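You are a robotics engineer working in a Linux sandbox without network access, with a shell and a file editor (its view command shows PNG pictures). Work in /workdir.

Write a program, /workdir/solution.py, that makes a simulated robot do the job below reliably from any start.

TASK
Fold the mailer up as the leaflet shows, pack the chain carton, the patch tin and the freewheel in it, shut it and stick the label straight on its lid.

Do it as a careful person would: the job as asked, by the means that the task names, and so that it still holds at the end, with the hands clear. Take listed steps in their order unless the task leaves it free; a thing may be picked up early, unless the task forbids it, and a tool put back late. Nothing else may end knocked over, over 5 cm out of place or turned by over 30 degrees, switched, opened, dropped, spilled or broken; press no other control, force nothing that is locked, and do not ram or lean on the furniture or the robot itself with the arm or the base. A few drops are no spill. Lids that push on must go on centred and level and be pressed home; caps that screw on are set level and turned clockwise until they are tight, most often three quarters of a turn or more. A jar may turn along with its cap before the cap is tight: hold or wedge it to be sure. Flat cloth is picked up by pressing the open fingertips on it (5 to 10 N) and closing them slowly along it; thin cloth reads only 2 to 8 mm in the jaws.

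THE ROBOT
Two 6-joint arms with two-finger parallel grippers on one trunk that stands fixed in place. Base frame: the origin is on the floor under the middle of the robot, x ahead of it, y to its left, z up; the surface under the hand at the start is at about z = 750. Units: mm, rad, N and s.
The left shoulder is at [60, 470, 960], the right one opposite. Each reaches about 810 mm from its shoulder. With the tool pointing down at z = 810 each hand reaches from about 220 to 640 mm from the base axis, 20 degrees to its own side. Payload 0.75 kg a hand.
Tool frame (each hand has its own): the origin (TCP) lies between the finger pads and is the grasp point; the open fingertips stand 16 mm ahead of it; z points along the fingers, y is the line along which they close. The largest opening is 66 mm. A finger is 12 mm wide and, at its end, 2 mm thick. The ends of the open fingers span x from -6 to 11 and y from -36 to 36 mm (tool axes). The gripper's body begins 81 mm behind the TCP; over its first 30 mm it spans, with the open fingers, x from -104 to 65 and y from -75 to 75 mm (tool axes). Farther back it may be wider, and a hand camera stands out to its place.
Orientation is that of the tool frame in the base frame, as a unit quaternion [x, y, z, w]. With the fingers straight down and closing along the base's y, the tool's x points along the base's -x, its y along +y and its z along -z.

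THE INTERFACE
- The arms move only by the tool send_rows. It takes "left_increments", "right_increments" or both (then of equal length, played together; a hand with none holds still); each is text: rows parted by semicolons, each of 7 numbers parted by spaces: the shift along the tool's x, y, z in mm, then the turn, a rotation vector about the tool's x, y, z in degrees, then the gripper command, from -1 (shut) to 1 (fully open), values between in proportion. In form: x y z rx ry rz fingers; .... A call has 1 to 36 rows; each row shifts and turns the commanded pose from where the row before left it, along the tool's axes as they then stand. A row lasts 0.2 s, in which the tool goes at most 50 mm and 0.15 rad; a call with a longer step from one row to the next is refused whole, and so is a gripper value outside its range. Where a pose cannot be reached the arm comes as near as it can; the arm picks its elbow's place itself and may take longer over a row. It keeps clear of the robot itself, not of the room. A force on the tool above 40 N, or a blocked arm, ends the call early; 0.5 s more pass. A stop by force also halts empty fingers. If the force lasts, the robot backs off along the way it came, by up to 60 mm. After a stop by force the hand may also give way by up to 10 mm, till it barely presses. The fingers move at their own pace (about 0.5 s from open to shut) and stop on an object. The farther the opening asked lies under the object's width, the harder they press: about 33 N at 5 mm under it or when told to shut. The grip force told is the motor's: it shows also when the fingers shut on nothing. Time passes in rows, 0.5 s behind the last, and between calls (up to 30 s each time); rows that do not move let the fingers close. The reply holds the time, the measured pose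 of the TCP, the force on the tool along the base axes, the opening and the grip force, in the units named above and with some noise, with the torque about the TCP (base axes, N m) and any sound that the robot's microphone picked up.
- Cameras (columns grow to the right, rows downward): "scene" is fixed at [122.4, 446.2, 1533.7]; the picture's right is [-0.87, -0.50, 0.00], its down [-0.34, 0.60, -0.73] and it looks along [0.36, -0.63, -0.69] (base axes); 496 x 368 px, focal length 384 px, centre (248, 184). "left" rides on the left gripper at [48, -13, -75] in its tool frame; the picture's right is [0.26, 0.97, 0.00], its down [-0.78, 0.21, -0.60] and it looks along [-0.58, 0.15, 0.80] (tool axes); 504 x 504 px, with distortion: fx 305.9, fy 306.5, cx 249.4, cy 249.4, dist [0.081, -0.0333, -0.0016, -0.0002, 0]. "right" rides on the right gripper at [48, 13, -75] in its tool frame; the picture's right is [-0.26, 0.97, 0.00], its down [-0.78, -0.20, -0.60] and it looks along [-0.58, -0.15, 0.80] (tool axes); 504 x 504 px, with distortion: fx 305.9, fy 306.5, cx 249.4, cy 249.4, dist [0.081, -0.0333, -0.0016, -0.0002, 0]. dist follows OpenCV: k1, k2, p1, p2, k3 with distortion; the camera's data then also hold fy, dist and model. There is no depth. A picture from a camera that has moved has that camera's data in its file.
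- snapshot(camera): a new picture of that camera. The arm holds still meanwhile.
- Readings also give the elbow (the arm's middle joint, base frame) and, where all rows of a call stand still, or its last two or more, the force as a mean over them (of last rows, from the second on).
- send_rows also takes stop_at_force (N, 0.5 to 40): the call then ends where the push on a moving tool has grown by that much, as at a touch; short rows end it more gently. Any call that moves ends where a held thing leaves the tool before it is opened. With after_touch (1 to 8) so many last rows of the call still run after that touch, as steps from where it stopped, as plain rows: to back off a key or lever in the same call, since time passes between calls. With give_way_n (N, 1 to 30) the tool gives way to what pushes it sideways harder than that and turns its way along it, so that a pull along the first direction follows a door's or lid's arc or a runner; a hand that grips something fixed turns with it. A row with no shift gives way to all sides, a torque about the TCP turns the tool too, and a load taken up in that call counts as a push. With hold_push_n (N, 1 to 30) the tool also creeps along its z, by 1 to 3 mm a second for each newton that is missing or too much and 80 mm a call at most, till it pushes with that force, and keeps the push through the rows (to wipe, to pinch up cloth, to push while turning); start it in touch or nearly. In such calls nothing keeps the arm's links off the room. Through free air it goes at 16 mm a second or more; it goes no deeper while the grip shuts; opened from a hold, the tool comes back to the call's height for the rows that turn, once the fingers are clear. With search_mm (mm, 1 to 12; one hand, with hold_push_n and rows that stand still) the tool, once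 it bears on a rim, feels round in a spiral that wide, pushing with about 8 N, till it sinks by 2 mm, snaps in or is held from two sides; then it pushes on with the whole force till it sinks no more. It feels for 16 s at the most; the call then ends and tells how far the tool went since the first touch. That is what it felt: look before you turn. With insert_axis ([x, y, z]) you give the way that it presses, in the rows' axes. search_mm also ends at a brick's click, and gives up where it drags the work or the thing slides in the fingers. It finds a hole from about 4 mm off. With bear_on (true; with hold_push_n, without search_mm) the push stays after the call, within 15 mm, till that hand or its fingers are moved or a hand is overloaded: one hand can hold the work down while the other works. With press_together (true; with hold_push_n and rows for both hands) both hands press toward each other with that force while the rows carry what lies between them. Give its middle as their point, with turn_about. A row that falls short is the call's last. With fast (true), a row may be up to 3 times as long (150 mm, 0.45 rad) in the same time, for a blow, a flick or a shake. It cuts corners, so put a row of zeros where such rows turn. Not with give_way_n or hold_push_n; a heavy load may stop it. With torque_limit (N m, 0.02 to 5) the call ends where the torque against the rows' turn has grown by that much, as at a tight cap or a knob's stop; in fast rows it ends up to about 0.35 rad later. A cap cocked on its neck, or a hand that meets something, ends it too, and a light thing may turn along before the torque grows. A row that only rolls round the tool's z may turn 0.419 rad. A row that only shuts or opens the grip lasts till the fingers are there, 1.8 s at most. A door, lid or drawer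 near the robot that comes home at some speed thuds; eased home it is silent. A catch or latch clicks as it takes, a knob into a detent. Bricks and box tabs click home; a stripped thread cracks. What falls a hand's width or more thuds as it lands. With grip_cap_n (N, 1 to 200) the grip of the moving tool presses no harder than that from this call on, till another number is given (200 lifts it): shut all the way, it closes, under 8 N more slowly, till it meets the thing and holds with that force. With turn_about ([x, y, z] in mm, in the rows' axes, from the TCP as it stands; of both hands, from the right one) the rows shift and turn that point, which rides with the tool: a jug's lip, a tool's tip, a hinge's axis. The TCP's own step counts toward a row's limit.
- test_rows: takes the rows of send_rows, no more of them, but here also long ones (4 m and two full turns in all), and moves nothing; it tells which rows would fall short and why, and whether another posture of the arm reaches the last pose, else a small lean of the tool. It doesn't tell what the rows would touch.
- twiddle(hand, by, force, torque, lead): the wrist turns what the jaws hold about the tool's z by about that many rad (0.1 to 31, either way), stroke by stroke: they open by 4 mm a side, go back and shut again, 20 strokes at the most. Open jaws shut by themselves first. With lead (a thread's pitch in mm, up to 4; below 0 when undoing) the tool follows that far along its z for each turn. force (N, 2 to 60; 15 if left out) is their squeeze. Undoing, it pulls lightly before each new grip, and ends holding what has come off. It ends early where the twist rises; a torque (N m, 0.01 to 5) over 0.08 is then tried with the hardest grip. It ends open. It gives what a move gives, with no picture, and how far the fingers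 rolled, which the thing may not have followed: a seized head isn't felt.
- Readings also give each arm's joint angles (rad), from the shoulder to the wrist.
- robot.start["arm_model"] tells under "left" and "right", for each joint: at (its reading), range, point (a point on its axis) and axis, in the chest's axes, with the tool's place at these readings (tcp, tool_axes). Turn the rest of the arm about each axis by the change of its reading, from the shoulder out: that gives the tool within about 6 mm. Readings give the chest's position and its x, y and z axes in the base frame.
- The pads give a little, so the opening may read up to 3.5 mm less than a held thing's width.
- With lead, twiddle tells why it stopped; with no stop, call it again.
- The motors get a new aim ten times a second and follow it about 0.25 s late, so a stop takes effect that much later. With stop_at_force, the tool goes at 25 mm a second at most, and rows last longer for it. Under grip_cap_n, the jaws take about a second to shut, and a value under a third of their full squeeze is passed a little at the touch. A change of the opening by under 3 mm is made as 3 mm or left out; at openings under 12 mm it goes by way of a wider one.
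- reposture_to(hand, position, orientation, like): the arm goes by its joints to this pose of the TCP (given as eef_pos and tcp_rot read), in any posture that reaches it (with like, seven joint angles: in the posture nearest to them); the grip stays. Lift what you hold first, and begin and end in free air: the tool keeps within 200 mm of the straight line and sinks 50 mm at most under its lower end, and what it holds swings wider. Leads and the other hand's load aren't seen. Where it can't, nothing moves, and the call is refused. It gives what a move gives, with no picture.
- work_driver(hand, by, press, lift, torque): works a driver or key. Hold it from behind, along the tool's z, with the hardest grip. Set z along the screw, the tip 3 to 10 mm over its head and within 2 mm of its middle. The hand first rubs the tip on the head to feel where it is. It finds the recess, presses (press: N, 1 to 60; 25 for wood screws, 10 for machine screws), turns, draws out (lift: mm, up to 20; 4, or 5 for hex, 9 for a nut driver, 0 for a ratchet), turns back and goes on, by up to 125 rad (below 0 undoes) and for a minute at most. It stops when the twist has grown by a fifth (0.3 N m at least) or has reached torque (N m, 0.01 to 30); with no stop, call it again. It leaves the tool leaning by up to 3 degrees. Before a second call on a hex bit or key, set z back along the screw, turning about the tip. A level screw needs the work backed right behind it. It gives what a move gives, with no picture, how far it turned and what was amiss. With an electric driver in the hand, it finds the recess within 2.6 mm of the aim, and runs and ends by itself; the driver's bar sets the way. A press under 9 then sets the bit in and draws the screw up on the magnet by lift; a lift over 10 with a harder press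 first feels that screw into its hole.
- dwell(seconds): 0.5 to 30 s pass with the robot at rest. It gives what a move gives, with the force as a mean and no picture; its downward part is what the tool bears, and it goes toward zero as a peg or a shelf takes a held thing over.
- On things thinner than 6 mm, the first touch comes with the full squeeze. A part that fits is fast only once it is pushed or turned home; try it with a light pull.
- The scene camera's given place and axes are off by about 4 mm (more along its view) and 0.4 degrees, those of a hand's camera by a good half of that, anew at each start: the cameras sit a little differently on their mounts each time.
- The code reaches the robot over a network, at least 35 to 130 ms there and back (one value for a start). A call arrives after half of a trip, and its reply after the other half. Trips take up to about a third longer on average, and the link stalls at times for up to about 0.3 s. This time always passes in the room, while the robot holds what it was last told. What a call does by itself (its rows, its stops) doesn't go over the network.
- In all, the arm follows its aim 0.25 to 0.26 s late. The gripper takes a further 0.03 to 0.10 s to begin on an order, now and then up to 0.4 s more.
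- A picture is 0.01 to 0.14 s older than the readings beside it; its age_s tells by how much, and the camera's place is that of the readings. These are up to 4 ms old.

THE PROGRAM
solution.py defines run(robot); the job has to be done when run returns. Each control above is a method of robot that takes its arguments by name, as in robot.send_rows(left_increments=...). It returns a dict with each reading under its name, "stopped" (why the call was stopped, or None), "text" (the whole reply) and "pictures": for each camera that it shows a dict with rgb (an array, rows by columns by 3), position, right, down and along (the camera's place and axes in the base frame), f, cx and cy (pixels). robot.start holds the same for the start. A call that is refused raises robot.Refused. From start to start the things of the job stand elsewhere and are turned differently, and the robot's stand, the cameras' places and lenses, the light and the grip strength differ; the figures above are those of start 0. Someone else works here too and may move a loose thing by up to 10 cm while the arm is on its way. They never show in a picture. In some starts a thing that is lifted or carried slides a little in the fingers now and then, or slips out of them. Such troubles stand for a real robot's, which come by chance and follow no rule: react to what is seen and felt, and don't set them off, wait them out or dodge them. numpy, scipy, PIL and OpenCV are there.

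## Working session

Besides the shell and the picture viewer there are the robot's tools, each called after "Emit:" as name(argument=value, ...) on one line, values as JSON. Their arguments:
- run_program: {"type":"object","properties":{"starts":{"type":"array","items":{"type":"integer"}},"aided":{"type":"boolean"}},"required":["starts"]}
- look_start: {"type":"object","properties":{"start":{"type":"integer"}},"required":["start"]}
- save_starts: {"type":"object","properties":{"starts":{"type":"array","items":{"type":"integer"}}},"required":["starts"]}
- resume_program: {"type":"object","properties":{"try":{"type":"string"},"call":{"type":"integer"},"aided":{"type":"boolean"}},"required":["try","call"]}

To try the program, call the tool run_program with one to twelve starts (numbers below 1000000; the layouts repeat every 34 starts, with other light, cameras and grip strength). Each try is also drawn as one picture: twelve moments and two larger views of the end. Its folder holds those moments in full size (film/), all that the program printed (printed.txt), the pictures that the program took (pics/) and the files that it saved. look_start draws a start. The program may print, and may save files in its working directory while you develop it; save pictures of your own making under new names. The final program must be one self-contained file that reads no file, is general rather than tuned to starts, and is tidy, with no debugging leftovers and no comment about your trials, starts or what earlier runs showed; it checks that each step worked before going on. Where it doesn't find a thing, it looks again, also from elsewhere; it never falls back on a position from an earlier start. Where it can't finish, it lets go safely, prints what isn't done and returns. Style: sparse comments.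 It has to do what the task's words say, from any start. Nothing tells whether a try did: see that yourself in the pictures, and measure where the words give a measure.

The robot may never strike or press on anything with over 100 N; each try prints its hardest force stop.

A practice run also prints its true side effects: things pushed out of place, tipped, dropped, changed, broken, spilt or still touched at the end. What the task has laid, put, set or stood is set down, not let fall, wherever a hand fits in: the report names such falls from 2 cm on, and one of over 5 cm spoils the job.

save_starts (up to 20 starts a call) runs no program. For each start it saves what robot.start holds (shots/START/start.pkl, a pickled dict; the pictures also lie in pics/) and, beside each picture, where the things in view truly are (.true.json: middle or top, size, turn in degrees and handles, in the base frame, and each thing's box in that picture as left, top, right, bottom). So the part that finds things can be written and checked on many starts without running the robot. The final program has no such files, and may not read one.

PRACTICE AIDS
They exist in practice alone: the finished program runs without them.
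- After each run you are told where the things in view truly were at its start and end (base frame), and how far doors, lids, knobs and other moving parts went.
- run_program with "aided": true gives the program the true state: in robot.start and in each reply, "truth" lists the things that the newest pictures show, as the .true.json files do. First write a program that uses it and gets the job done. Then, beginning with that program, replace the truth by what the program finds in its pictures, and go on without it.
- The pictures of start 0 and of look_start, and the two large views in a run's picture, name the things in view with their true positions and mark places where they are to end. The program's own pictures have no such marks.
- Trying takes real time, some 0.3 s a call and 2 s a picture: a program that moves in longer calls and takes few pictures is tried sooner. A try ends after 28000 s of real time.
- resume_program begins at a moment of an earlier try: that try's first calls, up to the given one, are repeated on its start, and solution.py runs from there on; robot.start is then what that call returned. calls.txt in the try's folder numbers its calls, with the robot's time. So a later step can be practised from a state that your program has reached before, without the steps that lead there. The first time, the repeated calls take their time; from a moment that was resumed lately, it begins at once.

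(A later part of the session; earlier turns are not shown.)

```bash
cd /workdir; ls; ls runs | tail -12; wc -l src/*.py dev/dbg.py; cat dev/e48.py
```

```text
__pycache__
dev
pics
runs
shots
solution.py
src
start0
tmp
084_start19
085_start19
086_start0
086_start12
086_start5
086_start7
087_start0
087_start12
087_start19
087_start26
087_start31
087_start7
  206 src/a_core.py
  118 src/b_flat.py
  208 src/c_bot.py
   84 src/d_box.py
  134 src/e_eye.py
  266 src/f_fold.py
  110 src/g_lid.py
  188 src/h_pack.py
   10 src/i_label.py
  139 src/j_job.py
  101 dev/dbg.py
 1564 total
QUIET=()
@guarded
def run(b,robot,V):
    b.prepare()
    b.fold_ends()
    b.fold_sides()
    b.pack_all()
    b.shut()
```

```bash
cd /workdir; cat src/a_core.py src/b_flat.py
```

```text
import re
from collections import namedtuple
from functools import cached_property

import cv2
import numpy as np
from scipy.ndimage import gaussian_filter1d
from scipy.optimize import least_squares
from scipy.spatial.transform import Rotation as Rot

TABLE = 750.0
HANDS = ('left', 'right')
SIDE = {'left': -1, 'right': 1}
JOINTS = [0, 1, 3, 4, 5, 6]
EX, EY, EZ = np.eye(3)


class Failed(Exception):
    pass


def vec(*v):
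    return np.array(v, float)


def unit(v):
    v = np.asarray(v, float)
    return v / np.linalg.norm(v)


def sind(deg):
    return np.sin(np.radians(deg))


def cosd(deg):
    return np.cos(np.radians(deg))


def expm(w):
    a = np.sqrt(w @ w)
    if a < 1e-12:
        return np.eye(3)
    x, y, z = w / a
    K = np.array([[0, -z, y], [z, 0, -x], [-y, x, 0]])
    return np.eye(3) + np.sin(a) * K + (1 - np.cos(a)) * K @ K


def logm(R):
    return Rot.from_matrix(R).as_rotvec()


def rot(axis, deg):
    return expm(unit(axis) * np.radians(deg))


def frame(z, y):
    z = unit(z)
    y = unit(np.asarray(y, float) - z * np.dot(y, z))
    return np.column_stack([np.cross(y, z), y, z])


def cross(a, b):
    return a[..., [1, 2, 0]] * b[..., [2, 0, 1]] - a[..., [2, 0, 1]] * b[..., [1, 2, 0]]


DOWN = frame(-EZ, EY)
TIP = vec(4.7, 0, 16)
HAND_CORNERS = np.array([(x, y, z) for x, y, z in ((-120, 0, -110), (64, 0, -88), (0, 76, -90), (0, -76, -90))], float)
SLAB = 178, 838


class Arm:
    """Kinematics of one arm. Poses are those of the point between the fingertips."""
    STIFFNESS = vec(150, 320, 330, 50, 115, 30) * 1000

    def __init__(self, name, start):
        self.name = name
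        m = start['arm_model'][name]
        self.at = np.array(m['at'])[JOINTS]
        self.limits = np.array(m['range'])[JOINTS]
        self.axes = np.array([unit(m['axis'][j]) for j in JOINTS])
        self.points = np.array(m['point'])[JOINTS] + vec(0, 0, round(start['chest position'][2]))
        self.tcp = np.array(m['tcp']) + vec(0, 0, round(start['chest position'][2]))
        self.tool = Rot.from_matrix(np.array(m['tool_axes']).T).as_matrix()
        self.offset = np.zeros(6)
        self.mount = np.zeros(6)
        self.read(start)
        self.opening = 66.0
        self.settle()

    def settle(self):
        """Take the measured pose as the commanded one."""
        self.cmd, self.push = self.raw, np.zeros(3)
        self.goal = self.q.copy()
        self.lag = np.zeros(6)

    def fk(self, q):
        R, t = np.eye(3), np.zeros(3)
        axes, points = np.empty((6, 3)), np.empty((6, 3))
        for j in range(6):
            axes[j], points[j] = R @ self.axes[j], R @ self.points[j] + t
            Q = expm(axes[j] * (q[j] - self.at[j]))
            R, t = Q @ R, Q @ (t - points[j]) + points[j]
        p = R @ self.tcp + t
        return p, R @ self.tool, cross(axes, p - points).T, axes.T

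    def true(self, q):
        p, R, Jp, Jr = self.fk(q + self.offset)
        return p + R @ TIP, R, Jp + cross(Jr.T, R @ TIP).T, Jr

    def ik(self, p, R, q):
        q = q.copy()
        for _ in range(40):
            p0, R0, Jp, Jr = self.true(q)
            e = np.r_[p - p0, 200 * logm(R @ R0.T)]
            if np.abs(e).max() < .02:
                break
            J = np.vstack([Jp, 200 * Jr])
            d = np.linalg.solve(J.T @ J + np.eye(6), J.T @ e)
            q += d * min(1, .3 / np.abs(d).max())
        return q, np.abs(e).max()

    def posture(self, p, R):
        """Joint angles for a pose, with the elbow up and the wrist unflipped; None if out of reach."""
        for roll in (0, 2, -2):
            q, miss = self.ik(p, R, vec(np.arctan2(*(p - self.points[0])[1::-1]), .4, 1.3, 0, 1.2, roll))
            if q[4] < 0:
                q[3:] = q[3] + np.pi, -q[4], q[5] + np.pi
            q[3:] = (q[3:] + np.pi) % (2 * np.pi) - np.pi
            if miss < 1 and self.within(q):
                return q
        return None

    def within(self, q):
        return (q > self.limits[:, 0] + .03).all() and (q < self.limits[:, 1] - .03).all()

    def read(self, reply):
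        n = self.name
        self.raw = np.array(reply[n + '_eef_pos']), Rot.from_quat(reply[n + '_tcp_rot']).as_matrix()
        q = np.array(reply[n + '_joint angles'])[JOINTS]
        p, _, Jp, _ = self.fk(q)
        self.q = q + Jp.T @ np.linalg.solve(Jp @ Jp.T + 3e3 * np.eye(3), self.raw[0] - p)
        self.width = reply[n + '_gripper_width']
        self.force = np.array(reply[n + '_force'])

    @property
    def pose(self):
        return self.true(self.q)[:2]

    @property
    def aim(self):
        return self.true(self.goal)[:2]

    def friction(self, q):
        """How far the joints rest off their command after turning up and after turning down."""
        p, R = self.fk(q)[:2]
        reach = np.linalg.norm((p - 200 * R[:, 2] - self.points[1])[:2]) - 450
        return vec(-2.5, -11 + .028 * reach, -8, -2, 0, -3) / 1000, vec(2.5, 27 + .075 * reach, 7.5, 2, 7, 3) / 1000

    def trim(self, gain):
        """Put a miss in free air down to the command, so that the next row makes up for it."""
        p0, R0 = self.fk(self.goal)[:2]
        p1, R1 = self.fk(self.goal + gain * (self.q - self.goal))[:2]
        self.cmd = self.cmd[0] + p1 - p0, R1 @ R0.T @ self.cmd[1]

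    def row(self, q, opening, push):
        """One row towards joint angles q, leading each joint by its friction and by what it takes to push."""
        lo, hi = self.friction(q)
        self.lag = np.clip(self.lag - (q - self.goal) * (hi - lo) / .004, lo, hi)
        self.goal, self.opening, self.push = q, opening, push
        p1, R1 = self.fk(q - self.lag + push @ self.true(q)[2] / self.STIFFNESS)[:2]
        p0, R0 = self.cmd
        shift, turn = R0.T @ (p1 - p0), logm(R0.T @ R1)
        shift *= min(1, 49.5 / max(np.linalg.norm(shift), 1e-9))
        turn *= min(1, .148 / max(np.linalg.norm(turn), 1e-9))
        row = np.round(np.r_[shift, np.degrees(turn), opening / 33 - 1], 3)
        self.cmd = p0 + R0 @ row[:3], R0 @ expm(np.radians(row[3:6]))
        return ' '.join('%.3f' % x for x in row)


def camera_pose(pic):
    R = np.column_stack([pic['right'], pic['down'], pic['along']])
    return np.array(pic['position'], float), Rot.from_matrix(R).as_matrix()


def project(pic, X, pose):
    c = (np.asarray(X, float) - pose[0]) @ pose[1]
    z = np.maximum(c[..., 2], 1e-3)
    x, y = c[..., 0] / z, c[..., 1] / z
    if 'dist' in pic:
        k1, k2, p1, p2, k3 = pic['dist']
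        r2 = np.minimum(x * x + y * y, 2.0)
        k = 1 + k1 * r2 + k2 * r2 ** 2 + k3 * r2 ** 3
        x, y = x * k + 2 * p1 * x * y + p2 * (r2 + 2 * x * x), y * k + p1 * (r2 + 2 * y * y) + 2 * p2 * x * y
    return np.clip(np.stack([pic['f'] * x + pic['cx'], pic.get('fy', pic['f']) * y + pic['cy']], -1), -9999, 9999)


def sample(img, px):
    px = px.astype(np.float32)
    shape = px.shape[:-1]
    px = px.reshape(shape[0], -1, 2)
    return cv2.remap(img, px[..., 0], px[..., 1], cv2.INTER_LINEAR).reshape(shape + img.shape[2:])


def nudge(pose, x):
    return pose[0] + x[:3], expm(x[3:6]) @ pose[1]


# The flat blank in its own frame: x to the right, y towards the lid, in mm.
CARD = 2.6
HALF_OUTLINE = [
    (0, 287.3), (58, 287.3), (63, 286), (70.5, 281.5), (76.5, 273), (77.5, 255), (77.5, 230.5), (82.5, 230), (82.5, 223),
    (136.3, 204.3), (136.3, 169.5), (126, 154), (115, 139), (104, 129), (93, 123.5), (82.5, 121.5), (82.5, 120),
    (90.3, 120), (90.3, 118), (118.5, 116), (142.5, 102), (142.5, 63), (139.5, 60), (139.5, 58), (156.3, 58), (156.3, 54),
    (163, 53.5), (224.3, 50.5), (224.3, -50.5), (163, -53.5), (156.3, -54), (156.3, -58), (139.5, -58), (139.5, -60),
    (142.5, -63), (142.5, -102), (118.5, -116), (90.3, -118), (90.3, -119.3), (10.5, -119.3), (7.4, -111.9), (0, -108.8)]
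OUTLINE = np.array(HALF_OUTLINE + [(-u, v) for u, v in HALF_OUTLINE[-2:0:-1]], float)
RIM, CUT, CREASE = 0, 1, 2


def flat_marks():
    lines = [(a, b, RIM) for a, b in zip(OUTLINE, np.roll(OUTLINE, -1, 0))]
    for s in (-1, 1):
        for t in (-1, 1):
            lines += [((87 * s, 19 * t), (87 * s, 40.5 * t), CUT), ((95 * s, 59 * t), (137 * s, 59 * t), CUT),
                      ((90 * s, 64 * t), (90 * s, 114 * t), CREASE)]
        lines.append(((81.8 * s, 128), (81.8 * s, 220), CREASE))
    lines += [((-75, v), (75, v), CREASE) for v in (-56.5, 56.5, 119.4, 229.1)]
    marks = []
    for a, b, kind in lines:
        a, d = np.array(a, float), np.subtract(b, a)
        length = np.linalg.norm(d)
        n, d = int(length / 7), d / length
        marks += [(*(a + d * (2 + (i + .5) / n * (length - 4))), -d[1], d[0], kind) for i in range(n)]
    marks = np.array(marks)
    return marks[:, :2], marks[:, 2:4], marks[:, 4].astype(int)


MARKS, MARK_NORMALS, MARK_KINDS = flat_marks()


class Place:
    """A frame that lies on the table."""

    def __init__(self, x, y, yaw):
        self.xyt = vec(x, y, yaw)
        self.origin, self.R = vec(x, y, TABLE), expm(EZ * yaw)

    def __call__(self, p):
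        return self.origin + np.asarray(p, float) @ self.R.T

    def flat(self, uv, z=CARD):
        return self.origin + uv @ self.R[:, :2].T + EZ * z

    def local(self, p):
        return (p - self.origin) @ self.R


def card_contrast(pic):
    """Log brightness in which card stands out from wood, and where either is in view."""
    rgb = pic['rgb'].astype(np.float32) + 8
    soft = cv2.GaussianBlur(rgb, (0, 0), 1.5)
    brown = ((np.log(soft[..., 0] / soft[..., 2]) > .24) & (soft[..., 0] > 60)).astype(np.uint8)
    brown = cv2.morphologyEx(brown, cv2.MORPH_CLOSE, np.ones((9, 9), np.uint8))
    brown = cv2.erode(brown, np.ones((5, 5), np.uint8), borderValue=0)
    return np.log(rgb[..., 2] * .7 + rgb[..., 1] * .3), brown.astype(np.float32)


def search_blank(pic, pose, guess, reach, turn, count=1):
    """The likeliest places of the flat blank round a guess, by its outline."""
    grey, usable = card_contrast(pic)
    res, k = 3.0, int(reach / 3)
    axis = np.arange(-110 - k, 111 + k) * res
    px = project(pic, guess.flat(np.stack(np.meshgrid(axis, axis), -1)), pose)
    seen = cv2.erode((sample(usable, px) > .99).astype(np.uint8), np.ones((3, 3), np.uint8))
    gy, gx = np.gradient(sample(cv2.GaussianBlur(grey, (0, 0), 1.0), px))
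    weight = seen / (np.hypot(gx, gy) + .05)
    gx, gy = (cv2.GaussianBlur(g * weight, (0, 0), 1.5) for g in (gx, gy))
    found = []
    for a in np.radians(np.arange(-turn, turn + .1, 2)):
        R = expm(EZ * a)[:2, :2]
        cells = np.round(MARKS[MARK_KINDS == RIM] @ R.T / res).astype(int) + 110
        score = np.zeros((2 * k + 1, 2 * k + 1), np.float32)
        for (i, j), n in zip(cells, MARK_NORMALS[MARK_KINDS == RIM] @ R.T):
            score -= gx[j:j + 2 * k + 1, i:i + 2 * k + 1] * n[0] + gy[j:j + 2 * k + 1, i:i + 2 * k + 1] * n[1]
        j, i = np.unravel_index(score.argmax(), score.shape)
        found.append((score[j, i], Place(*guess.flat(vec(i - k, j - k) * res)[:2], guess.xyt[2] + a)))
    return [place for _, place in sorted(found, key=lambda f: -f[0])[:count]]


def fit_camera(pic, pose, place, radii=(14, 10, 6, 4, 3, 2.5)):
    """The camera pose that puts the blank's lines on those in the picture, its weight, and the share that fits."""
    grey, usable = card_contrast(pic)
    grey = cv2.GaussianBlur(grey, (0, 0), .7)
    along = MARK_NORMALS[:, ::-1] * [1, -1]
    origin, rows = pose[0], np.arange(len(MARKS))
    for radius in radii:
        s = np.linspace(-1, 1, 41) * (radius + 3)
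        ds = s[1] - s[0]
        uv = (MARKS[:, None, None] + s[:, None, None] * MARK_NORMALS[:, None, None]
              + np.linspace(-2.5, 2.5, 5)[:, None] * along[:, None, None])
        px = project(pic, place.flat(uv), pose)
        profile, seen = sample(grey, px).mean(2), sample(usable, px).min(2) > .9
        step = -gaussian_filter1d(profile, .8 / ds, order=1, mode='nearest') / ds
        line = gaussian_filter1d(profile, 1.5 / ds, order=2, mode='nearest', truncate=6) / ds ** 2 * 2
        r = np.where((MARK_KINDS == RIM)[:, None], step, line) * (np.abs(s) <= radius) * seen
        k = np.clip(r.argmax(1), 1, len(s) - 2)
        a, b, c = r[rows, k - 1], r[rows, k], r[rows, k + 1]
        seen = seen[:, 14:27].all(1)
        good = (a > 0) & (c > 0) & (b > np.where(MARK_KINDS == CREASE, .008, .025)) & seen
        good &= (MARK_KINDS != CREASE) | (radius < 7)
        if good.sum() < 20:
            return pose, np.zeros((6, 6)), 0, 0.0
        offset = s[k] + ds * .5 * (a - c) / np.minimum(a - 2 * b + c, -1e-9)
        X = place.flat(MARKS[good])
        hit = project(pic, place.flat((MARKS + offset[:, None] * MARK_NORMALS)[good]), pose)
        t = project(pic, place.flat((MARKS + along)[good]), pose) - project(pic, X, pose)
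        normal = t[:, ::-1] * [1, -1] / np.maximum(np.linalg.norm(t, axis=1), 1e-9)[:, None]
        fit = least_squares(
            lambda x: np.r_[((project(pic, X, nudge(pose, x)) - hit) * normal).sum(1), (pose[0] + x[:3] - origin) / 60],
            np.zeros(6), x_scale=[1, 1, 1, .003, .003, .003], loss='cauchy', f_scale=radius / 5, max_nfev=15)
        pose = nudge(pose, fit.x)
    fitting = int((np.abs(fit.fun[:-3]) < .8).sum())
    return pose, fit.jac.T @ fit.jac, fitting, fitting / seen.sum()
```

```bash
cd /workdir; cat src/c_bot.py
```

```text
FINGER = np.array([(x, y, -back) for back, xs, ys in ((0, (-5, 5), (0, 2)), (16, (-11, 10), (1, 8)), (78, (-34, 32), (6, 32)))
                   for x in xs for y in ys], float)


class View:
    """A picture together with the readings at its time."""

    def __init__(self, pic, arm=None):
        self.pic, self.arm = pic, arm
        if arm:
            self.q, self.width = arm.q.copy(), arm.width
            p, R = camera_pose(pic)
            self.eye = arm.raw[1].T @ (p - arm.raw[0]) - TIP, arm.raw[1].T @ R

    @property
    def pose(self):
        if not self.arm:
            return camera_pose(self.pic)
        p, R = self.arm.true(self.q)[:2]
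        c, C = nudge(self.arm.eye, self.arm.mount)
        return p + R @ c, R @ C

    @cached_property
    def free(self):
        """Where the hand's own fingers don't hide the view."""
        mask = np.zeros(self.pic['rgb'].shape[:2], np.uint8)
        mask[2:-2, 2:-2] = 1
        for s in (-1, 1) if self.arm else ():
            px = project(self.pic, (FINGER + EY * self.width / 2) * [1, s, 1], self.eye)
            cv2.fillConvexPoly(mask, cv2.convexHull(px.astype(np.int32)), 0)
        return cv2.erode(mask, np.ones((9, 9), np.uint8), borderValue=1)

    @cached_property
    def logs(self):
        return np.log(cv2.GaussianBlur(self.pic['rgb'].astype(np.float32), (0, 0), .7) + 10)

    def flatten(self, image, points):
        """An image's values at a grid of points in the room; NaN where they aren't in view."""
        px = project(self.pic, points, self.pose)
        return np.where(sample(self.free, px) > 0, sample(image.astype(np.float32), px), np.nan)


class Bot:
    def __init__(self, robot):
        self.robot, self.reply, self.clicks = robot, robot.start, 0
        self.arms = {h: Arm(h, robot.start) for h in HANDS}
        for h, arm in self.arms.items():
            arm.eye = View(robot.start['pictures'][h], arm).eye

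    def update(self, reply):
        self.reply = reply
        self.clicks += ''.join(re.findall(r'heard:.*', reply.get('text', ''))).count('click')
        for arm in self.arms.values():
            arm.read(reply)

    def look(self, camera):
        return View(self.robot.snapshot(camera=camera)['pictures'][camera], self.arms.get(camera))

    def move(self, speed=25, turn=6.5, rest=0, options=None, **ways):
        """Play ways of (point, orientation, opening, push) for one hand or both; speed is in mm a row."""
        count = max(len(w) for w in ways.values())
        plans = {h: self.plan((*self.arms[h].aim, self.arms[h].opening, self.arms[h].push), way, count) for h, way in ways.items()}
        steps = np.max([self.steps(plan, speed, turn) for plan in plans.values()], 0)
        paths = {h: self.follow(self.arms[h], self.arms[h].goal, plan, steps) for h, plan in plans.items()}
        self.play({h: p + p[-1:] * rest for h, p in paths.items()}, options)

    def go(self, speed=40, turn=7.5, **ways):
        """A move that ends in free air."""
        self.move(speed, turn, 1, **ways)
        for h in ways:
            self.arms[h].trim(.7)

    def swing(self, **goals):
        """Go by the joints to the given angles."""
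        paths = {}
        for h, stops in goals.items():
            arm = self.arms[h]
            q0, paths[h] = arm.goal, []
            for q1 in map(np.array, stops):
                paths[h] += [(q, arm.opening, 0 * EZ) for q in self.by_joints(arm, q0, q1)]
                q0 = q1
        count = max(len(p) for p in paths.values()) + 1
        self.play({h: p + p[-1:] * (count - len(p)) for h, p in paths.items()})

    def hop(self, height, **goals):
        """Go to poses (point, orientation, opening) by way of a height over the table."""
        paths = {}
        for h, (p, R, opening) in goals.items():
            arm = self.arms[h]
            p0, R0 = arm.aim
            up, over = (np.r_[x[:2], max(x[2], TABLE + height)] for x in (p0, p))
            q = arm.posture(over, R)
            if q is None:
                raise Failed('the %s hand cannot reach %s' % (h, np.round(over)))
            path = self.line(arm, (arm.goal, arm.opening, arm.push), [(None, None, None, 0 * EZ), (up,)], 30)
            for x in self.by_joints(arm, path[-1][0], q):
                at, axes = arm.true(x)[:2]
                path.append((arm.ik(at + EZ * max(min(up[2], over[2]) - at[2], 0), axes, x)[0], opening, 0 * EZ))
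            paths[h] = path + self.line(arm, path[-1], [(p,)], 25)
        count = max(len(p) for p in paths.values()) + 1
        self.play({h: p + p[-1:] * (count - len(p)) for h, p in paths.items()})
        for h in goals:
            self.arms[h].trim(.7)

    def line(self, arm, first, way, speed):
        plan = self.plan((*arm.true(first[0])[:2], *first[1:]), way, len(way))
        return self.follow(arm, first[0], plan, self.steps(plan, speed, 7.5))

    @staticmethod
    def plan(first, way, count):
        plan = [first]
        for i in range(count):
            given = (*way[i], None, None, None) if i < len(way) else (None,) * 4
            plan.append(tuple(old if new is None else new for old, new in zip(plan[-1], given)))
        return plan

    @staticmethod
    def steps(plan, speed, turn):
        return [max(1, int(np.ceil(max(np.linalg.norm(p1 - p0) / speed, np.degrees(np.linalg.norm(logm(R1 @ R0.T))) / turn,
                                       np.linalg.norm(f1 - f0) / 3) - .05)))
                for (p0, R0, _, f0), (p1, R1, _, f1) in zip(plan, plan[1:])]

    @staticmethod
    def follow(arm, q, plan, steps):
        path = []
        for (p0, R0, w0, f0), (p1, R1, w1, f1), n in zip(plan, plan[1:], steps):
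            turn = logm(R1 @ R0.T)
            for f in np.arange(1, n + 1) / n:
                q, miss = arm.ik(p0 + (p1 - p0) * f, expm(turn * f) @ R0, q)
                q[5] -= np.clip(q[5] - np.clip(q[5], *arm.limits[5] + [.04, -.04]), -.12, .12)
                if miss > 1 or not arm.within(q):
                    raise Failed('the %s hand cannot reach %s %s' % (arm.name, np.round(p0 + (p1 - p0) * f), np.round(q, 2)))
                path.append((q, w0 + (w1 - w0) * f, f0 + (f1 - f0) * f))
        return path

    @staticmethod
    def by_joints(arm, q0, q1):
        poses = [arm.fk(q0 + (q1 - q0) * f)[:2] for f in np.linspace(0, 1, 7)]
        n = int(6 * max(max(np.linalg.norm(b[0] - a[0]) / 45, np.linalg.norm(logm(b[1] @ a[1].T)) / .14)
                        for a, b in zip(poses, poses[1:]))) + 1
        return [q0 + (q1 - q0) * (i + 1) / n for i in range(n)]

    def play(self, paths, options=None):
        done = 0
        while done < max(len(p) for p in paths.values()):
            rows = {h + '_increments': '; '.join(self.arms[h].row(*x) for x in p[done:done + 36]) for h, p in paths.items()}
            self.update(self.robot.send_rows(**rows, **(options or {})))
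            why = self.reply['stopped']
            if not why:
                done += 36
                continue
            for h in paths if 'left the tool' in why else HANDS:
                self.arms[h].settle()
            if 'left the tool' not in why:
                raise Failed(why)
            done += int(re.search(r'row (\d+)', why).group(1))

    def aim_camera(self, hand, target, along, distance, heading):
        """The hand's pose from which its camera looks along a direction at a target."""
        c, C = self.arms[hand].eye
        R = frame(along, heading) @ C.T
        return target - unit(along) * distance - R @ c, R


def calibrate(shots, place):
    """Fit the arms' reading errors and the blank's place to camera poses (view, pose, weight) in the blank's frame."""
    arms = list({view.arm for view, _, _ in shots})
    spread = np.r_[.025, .012, .012, .07, .04, .07, [2.0] * 3, [.004] * 3]
    floor = np.diag(vec(.4, .4, .4, .0012, .0012, .0012) ** 2)
    whiten = [np.linalg.cholesky(np.linalg.inv(np.linalg.inv(w) + floor)).T for _, _, w in shots]

    def residuals(x):
        at = Place(*(place.xyt + x[:3] * [1, 1, .005]))
        for i, arm in enumerate(arms):
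            arm.offset, arm.mount = (x[3 + 12 * i:15 + 12 * i] * spread).reshape(2, 6)
        out = [x[3:]]
        for arm in arms:
            q = next(view.q for view, _, _ in shots if view.arm is arm)
            out.append((arm.fk(q + arm.offset)[0] - arm.fk(q)[0]) / 6)
        for (view, (c, C), _), W in zip(shots, whiten):
            p, R = view.pose
            out.append(W @ np.r_[at.local(p) - c, logm(at.R.T @ R @ C.T)])
        return np.concatenate(out)

    fit = least_squares(residuals, np.zeros(3 + 12 * len(arms)), loss='soft_l1', f_scale=2.5)
    return Place(*(place.xyt + fit.x[:3] * [1, 1, .005])), residuals(fit.x)[15 * len(arms):].reshape(-1, 6)


def measure_blank(view, guess, reach, turn):
    """(view, camera pose in the blank's frame, weight) and the blank's rough place, or None if it isn't seen."""
    pose, home, best = view.pose, Place(0, 0, 0), None
    for place in search_blank(view.pic, pose, guess, reach, turn, 3):
        (c, C), weight, count, share = fit_camera(view.pic, (home(place.local(pose[0])), place.R.T @ pose[1]), home)
        if count > 70 and share > .55 and (not best or count > best[0]):
            best = count, (view, (home.local(c), C), weight), place
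            if share > .75:
                break
    return best and best[1:]


def locate(shot):
    """The blank's place from one camera pose in its frame."""
    view, (c, C), _ = shot
    p, R = view.pose
    yaw = logm(R @ C.T)[2]
    return Place(*(p - expm(EZ * yaw) @ c)[:2], yaw)
```

```bash
cd /workdir; cat src/d_box.py src/e_eye.py
```

```text
def mailer_panels():
    """name: (parent, point on the crease, direction away from the crease, outline in the flat blank)"""
    def both(half):
        return half + [(-u, v) for u, v in half[::-1]]

    panels = {
        'base': (None, (0, 0), (0, 1), both([(93.3, -56.5), (93.3, 56.5)])),
        'front': ('base', (0, -56.5), (0, -1), both([(4, -109.6), (9, -114), (10.5, -119.3), (90.3, -119.3), (90.3, -56.5)])),
        'back': ('base', (0, 56.5), (0, 1), both([(90.3, 56.5), (90.3, 119.4)])),
        'lid': ('back', (0, 119.4), (0, 1), both([(82.3, 119.4), (82.3, 229.1)])),
        'flap': ('lid', (0, 229.1), (0, 1), both([(77.5, 229.1), (77.5, 255), (76.5, 273), (70.5, 281.5), (60, 287.3)]))}
    ear = [(90, 60), (139.5, 60), (142.5, 63), (142.5, 102), (118.5, 116), (90, 118)]
    sides = {
        'front ear': ('front', 90, [(u, -v) for u, v in ear]),
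        'back ear': ('back', 90, ear),
        'outer': ('base', 93.3, [(93.3, -58), (156.3, -58), (156.3, 58), (93.3, 58)]),
        'top': ('outer', 156.3, [(156.3, -54), (163.1, -53.5), (163.1, 53.5), (156.3, 54)]),
        'inner': ('top', 163.1, [(163.1, -53.5), (224.3, -50.5), (224.3, 50.5), (163.1, 53.5)]),
        'wing': ('lid', 82, [(82, 121.5), (93, 123.5), (104, 129), (115, 139), (136.3, 169.5), (136.3, 204.3), (82, 223)])}
    for h, s in SIDE.items():
        for name, (parent, crease, outline) in sides.items():
            parent = h + ' ' + parent if parent in sides else parent
            panels[h + ' ' + name] = parent, (crease * s, 0), (s, 0), [(u * s, v) for u, v in outline]
    return {name: (parent, vec(*at, CARD / 2), vec(*away, 0), np.array(outline, float))
            for name, (parent, at, away, outline) in panels.items()}


PANELS = mailer_panels()


def panel_frames(place, folds):
    """For each panel (t, R), so that t + R @ p is where the point p of the flat blank lies. Folds are in degrees."""
    frames = {None: (place.origin, place.R)}
    for name, (parent, at, away, _) in PANELS.items():
        t, R = frames[parent]
        Q = R @ rot(np.cross(away, EZ), folds.get(name, 0))
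        frames[name] = t + R @ at - Q @ at, Q
    return frames


def panel_edges():
    """Points along every panel's outline, with their directions; creases count for the panel nearer the base."""
    points, names = [], []
    for name, (parent, at, away, outline) in PANELS.items():
        for a, b in zip(outline, np.roll(outline, -1, 0)):
            length = np.linalg.norm(b - a)
            if length > 9 and not (parent and np.abs(np.array([a, b]) @ away[:2] - at @ away).max() < .1):
                count = int(length / 6)
                points += [(*(a + (b - a) * (i + .5) / count), CARD / 2, *(b - a) / length, 0) for i in range(count)]
                names += [name] * count
    return np.array(points).reshape(-1, 2, 3), np.array(names)


EDGES, EDGE_PANELS = panel_edges()
PANEL_MAP = np.full((620, 620), -1, np.int32)
for number, (*_, corners) in enumerate(PANELS.values()):
    cv2.fillPoly(PANEL_MAP, [np.round(corners + 310).astype(np.int32)], number)


def carried_by(name):
    """A panel and all that hangs on it."""
    return [name] + [n for child, (parent, *_) in PANELS.items() if parent == name for n in carried_by(child)]


def visible_edges(eye, place, folds, names):
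    """The points and directions of these panels' edges, and which of them no other panel hides."""
    frames = panel_frames(place, folds)
    points, along = [], []
    for name in names:
        t, R = frames[name]
        edges = EDGES[EDGE_PANELS == name]
        points.append(t + edges[:, 0] @ R.T + R[:, 2] * np.sign((eye - t) @ R[:, 2]) * CARD / 2)
        along.append(edges[:, 1] @ R.T)
    points = np.vstack(points)
    open_to_view = np.ones(len(points), bool)
    for number, name in enumerate(PANELS):
        t, R = frames[name]
        a, b = (points - t) @ R, (eye - t) @ R
        share = (CARD / 2 - a[:, 2]) / (b[2] - a[:, 2] + 1e-9)
        i, j = np.clip(np.round(a + share[:, None] * (b - a))[:, :2].T + 310, 0, 619).astype(int)
        open_to_view &= (PANEL_MAP[j, i] != number) | (share * np.linalg.norm(b - a, axis=1) < 3) | (share > 1)
    return points, np.vstack(along), open_to_view


def grid(xs, ys):
    return np.stack(np.meshgrid(xs, ys), -1).astype(float)


def round_rectangle(length, width, *offsets):
    """Pairs of points along a rectangle, each offset outwards from it."""
    pairs = []
    for n, half in ((vec(1, 0), (length / 2, width / 2)), (vec(0, 1), (width / 2, length / 2))):
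        for t in np.linspace(5 - half[1], half[1] - 5, int(half[1] / 3)):
            pairs += [[s * (n * (half[0] + d) + n[::-1] * t) for d in pair] for s in (-1, 1) for pair in offsets]
    return np.array(pairs)


def round_circle(*radii):
    return np.array([[r * vec(cosd(a), sind(a)) for r in pair] for a in range(0, 360, 10) for pair in radii])


def coloured(channel, least):
    def mask(logs):
        found = (logs[..., channel] - logs[..., 0] > least) & (logs.argmax(2) == channel)
        return cv2.morphologyEx(found.astype(np.uint8), cv2.MORPH_CLOSE, np.ones((11, 11), np.uint8))
    return mask


def brass(logs):
    return 2 * (logs[..., 0] - logs[..., 2])


def red(logs):
    return logs[..., 0]


# name: turns to try, then for finding and for fitting: what stands out, and pairs of points where it does and doesn't
PATTERNS = {
    'chain carton': (range(0, 180, 10), coloured(2, .45), round_rectangle(100, 52, (-7, 14)), red, round_rectangle(94, 45, (0, -3), (0, 3))),
    'patch tin': (range(0, 180, 10), coloured(1, .3), round_rectangle(70, 40, (-6, 14)), red, round_rectangle(63, 34, (0, -3), (0, 3))),
    'freewheel': ([0], brass, round_circle((21, 28.5), (21, 27)), brass, round_circle((23, 26.5), (19.5, 16))),
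    'label': (range(0, 360, 10), lambda logs: logs[..., 2], round_rectangle(85, 60, (-4, 6)), red, round_rectangle(85, 60, (-1.5, 1.5)))}


def match(view, image, pairs, z, around, reach, turns, step):
    """How well, and where, a pattern that lies flat at height z fits best."""
    k, m = int(reach / step), int(np.linalg.norm(pairs, axis=2).max() / step) + 1
    axis, size = np.arange(-k - m, k + m + 1) * step, 2 * k + 1
    flat = view.flatten(image, around.flat(grid(axis, axis), z))
    best = -1, None
    for turn in turns:
        score = np.zeros((size, size), np.float32)
        for (i, j), (a, b) in np.round(pairs @ rot(EZ, turn)[:2, :2].T / step).astype(int) + m:
            score += np.nan_to_num(np.clip(flat[j:j + size, i:i + size] - flat[b:b + size, a:a + size], -1, 1))
        j, i = np.unravel_index(cv2.GaussianBlur(score, (0, 0), 1).argmax(), score.shape)
        if score[j, i] / len(pairs) > best[0]:
            best = score[j, i] / len(pairs), Place(*around.flat(vec(i - k, j - k) * step)[:2], around.xyt[2] + np.radians(turn))
    return best


def find_pattern(view, name, z, around, reach):
    """How well a thing whose top is at height z shows in a view, and its place."""
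    turns, coarse, outline, fine, lines = PATTERNS[name]
    score, place = match(view, coarse(view.logs), outline, z, around, reach, turns, 3)
    if score < .4:
        return 0, None
    fit, place = match(view, fine(view.logs), lines, z, place, 10, np.arange(-12, 13) if turns[1:] else [0], .7)
    return score + fit, place


def table_room(views):
    """How far back the table is free behind the working spot, and how far it reaches to the left."""
    xs, ys = np.arange(280, 720, 3), np.arange(-105, 440, 3)
    points = Place(0, 0, 0).flat(grid(xs, ys), 0)
    wood, white, seen = np.zeros((3,) + points.shape[:2], bool)
    for view in views:
        warmth, blue = (view.flatten(x, points) for x in (view.logs[..., 0] - view.logs[..., 2], view.logs[..., 2]))
        middle = np.ix_((ys > 100) & (ys < 280), xs < 600)
        warmth, blue = warmth - np.nanmedian(warmth[middle]), blue - np.nanmedian(blue[middle])
        wood |= (np.abs(warmth) < .2) & (blue > -.4)
        white |= (warmth < -.35) & (blue > .5)
        seen |= ~np.isnan(blue)
    white = cv2.morphologyEx(white.astype(np.uint8), cv2.MORPH_OPEN, np.ones((9, 3), np.uint8))
    back = xs[white[ys < 85].any(0) & (xs > 560)]
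    left = ys[(wood[:, xs < 600].sum(1) < .3 * seen[:, xs < 600].sum(1) + 1) & (ys > 260)]
    return np.append(back, xs[-1])[0], np.append(left, ys[-1])[0]


class Edges:
    """Scores how well an outline in the room lies on the edges in a view."""

    def __init__(self, view, blur=1.0):
        self.pic, self.pose = view.pic, view.pose
        blue, warmth = view.logs[..., 2], view.logs[..., 0] - view.logs[..., 2]
        hand = ((warmth < .2) & (blue < np.log(105))).astype(np.uint8)
        hand = cv2.dilate(cv2.morphologyEx(hand, cv2.MORPH_OPEN, np.ones((7, 7), np.uint8)), np.ones((7, 7), np.uint8))
        self.usable = (view.free * (1 - hand)).astype(np.float32)
        self.slopes = np.dstack([g for x in (blue, 1.5 * warmth) for g in np.gradient(cv2.GaussianBlur(x, (0, 0), blur))]) * blur ** .7

    def score(self, points, along):
        """For arrays (candidate, point, xyz), the score of each point."""
        px = project(self.pic, points, self.pose)
        t = project(self.pic, points + along, self.pose) - px
        t /= np.linalg.norm(t, axis=-1, keepdims=True) + 1e-9
        g = sample(self.slopes, px)
        across = np.hypot(g[..., 0] * t[..., 0] - g[..., 1] * t[..., 1], g[..., 2] * t[..., 0] - g[..., 3] * t[..., 1])
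        lengthwise = np.hypot(g[..., 0] * t[..., 1] + g[..., 1] * t[..., 0], g[..., 2] * t[..., 1] + g[..., 3] * t[..., 0])
        return (across / (across + 2 * lengthwise + .03) - .25) * sample(self.usable, px)


def fit_place(edges, place, folds, names, reach, turn, step):
    """The mailer's best place within a reach and a turn of the given one, and the mean score of the edges in view."""
    k = int(reach / step)
    shifts = np.c_[grid(*[np.arange(-k, k + 1) * step] * 2).reshape(-1, 2), np.zeros((2 * k + 1) ** 2)]
    outlines = []
    for e in edges:
        points, along, seen = visible_edges(e.pose[0], place, folds, names)
        outlines.append((e, points[seen] - place.origin, along[seen]))
    best = -np.inf, place, 0
    for a in np.arange(-int(turn / step * 2), int(turn / step * 2) + 1) * step / 2:
        R = rot(EZ, a).T
        scores = np.hstack([e.score(place.origin + shifts[:, None] + points @ R, along @ R) for e, points, along in outlines])
        i = scores.sum(1).argmax()
        if scores[i].sum() > best[0]:
            best = scores[i].sum(), Place(*(place.xyt + [*shifts[i, :2], np.radians(a)])), scores[i].sum() / ((scores[i] != 0).sum() + 10)
    return best[1:]


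def fit_fold(edges, place, folds, name, angles):
    """The angle among these at which a panel and what hangs on it fit best."""
    scores = np.zeros(len(angles))
    for i, a in enumerate(angles):
        for e in edges:
            points, along, seen = visible_edges(e.pose[0], place, {**folds, name: a}, carried_by(name))
            scores[i] += (e.score(points[None], along)[0] * seen).sum()
    return angles[scores.argmax()], scores.max()
```

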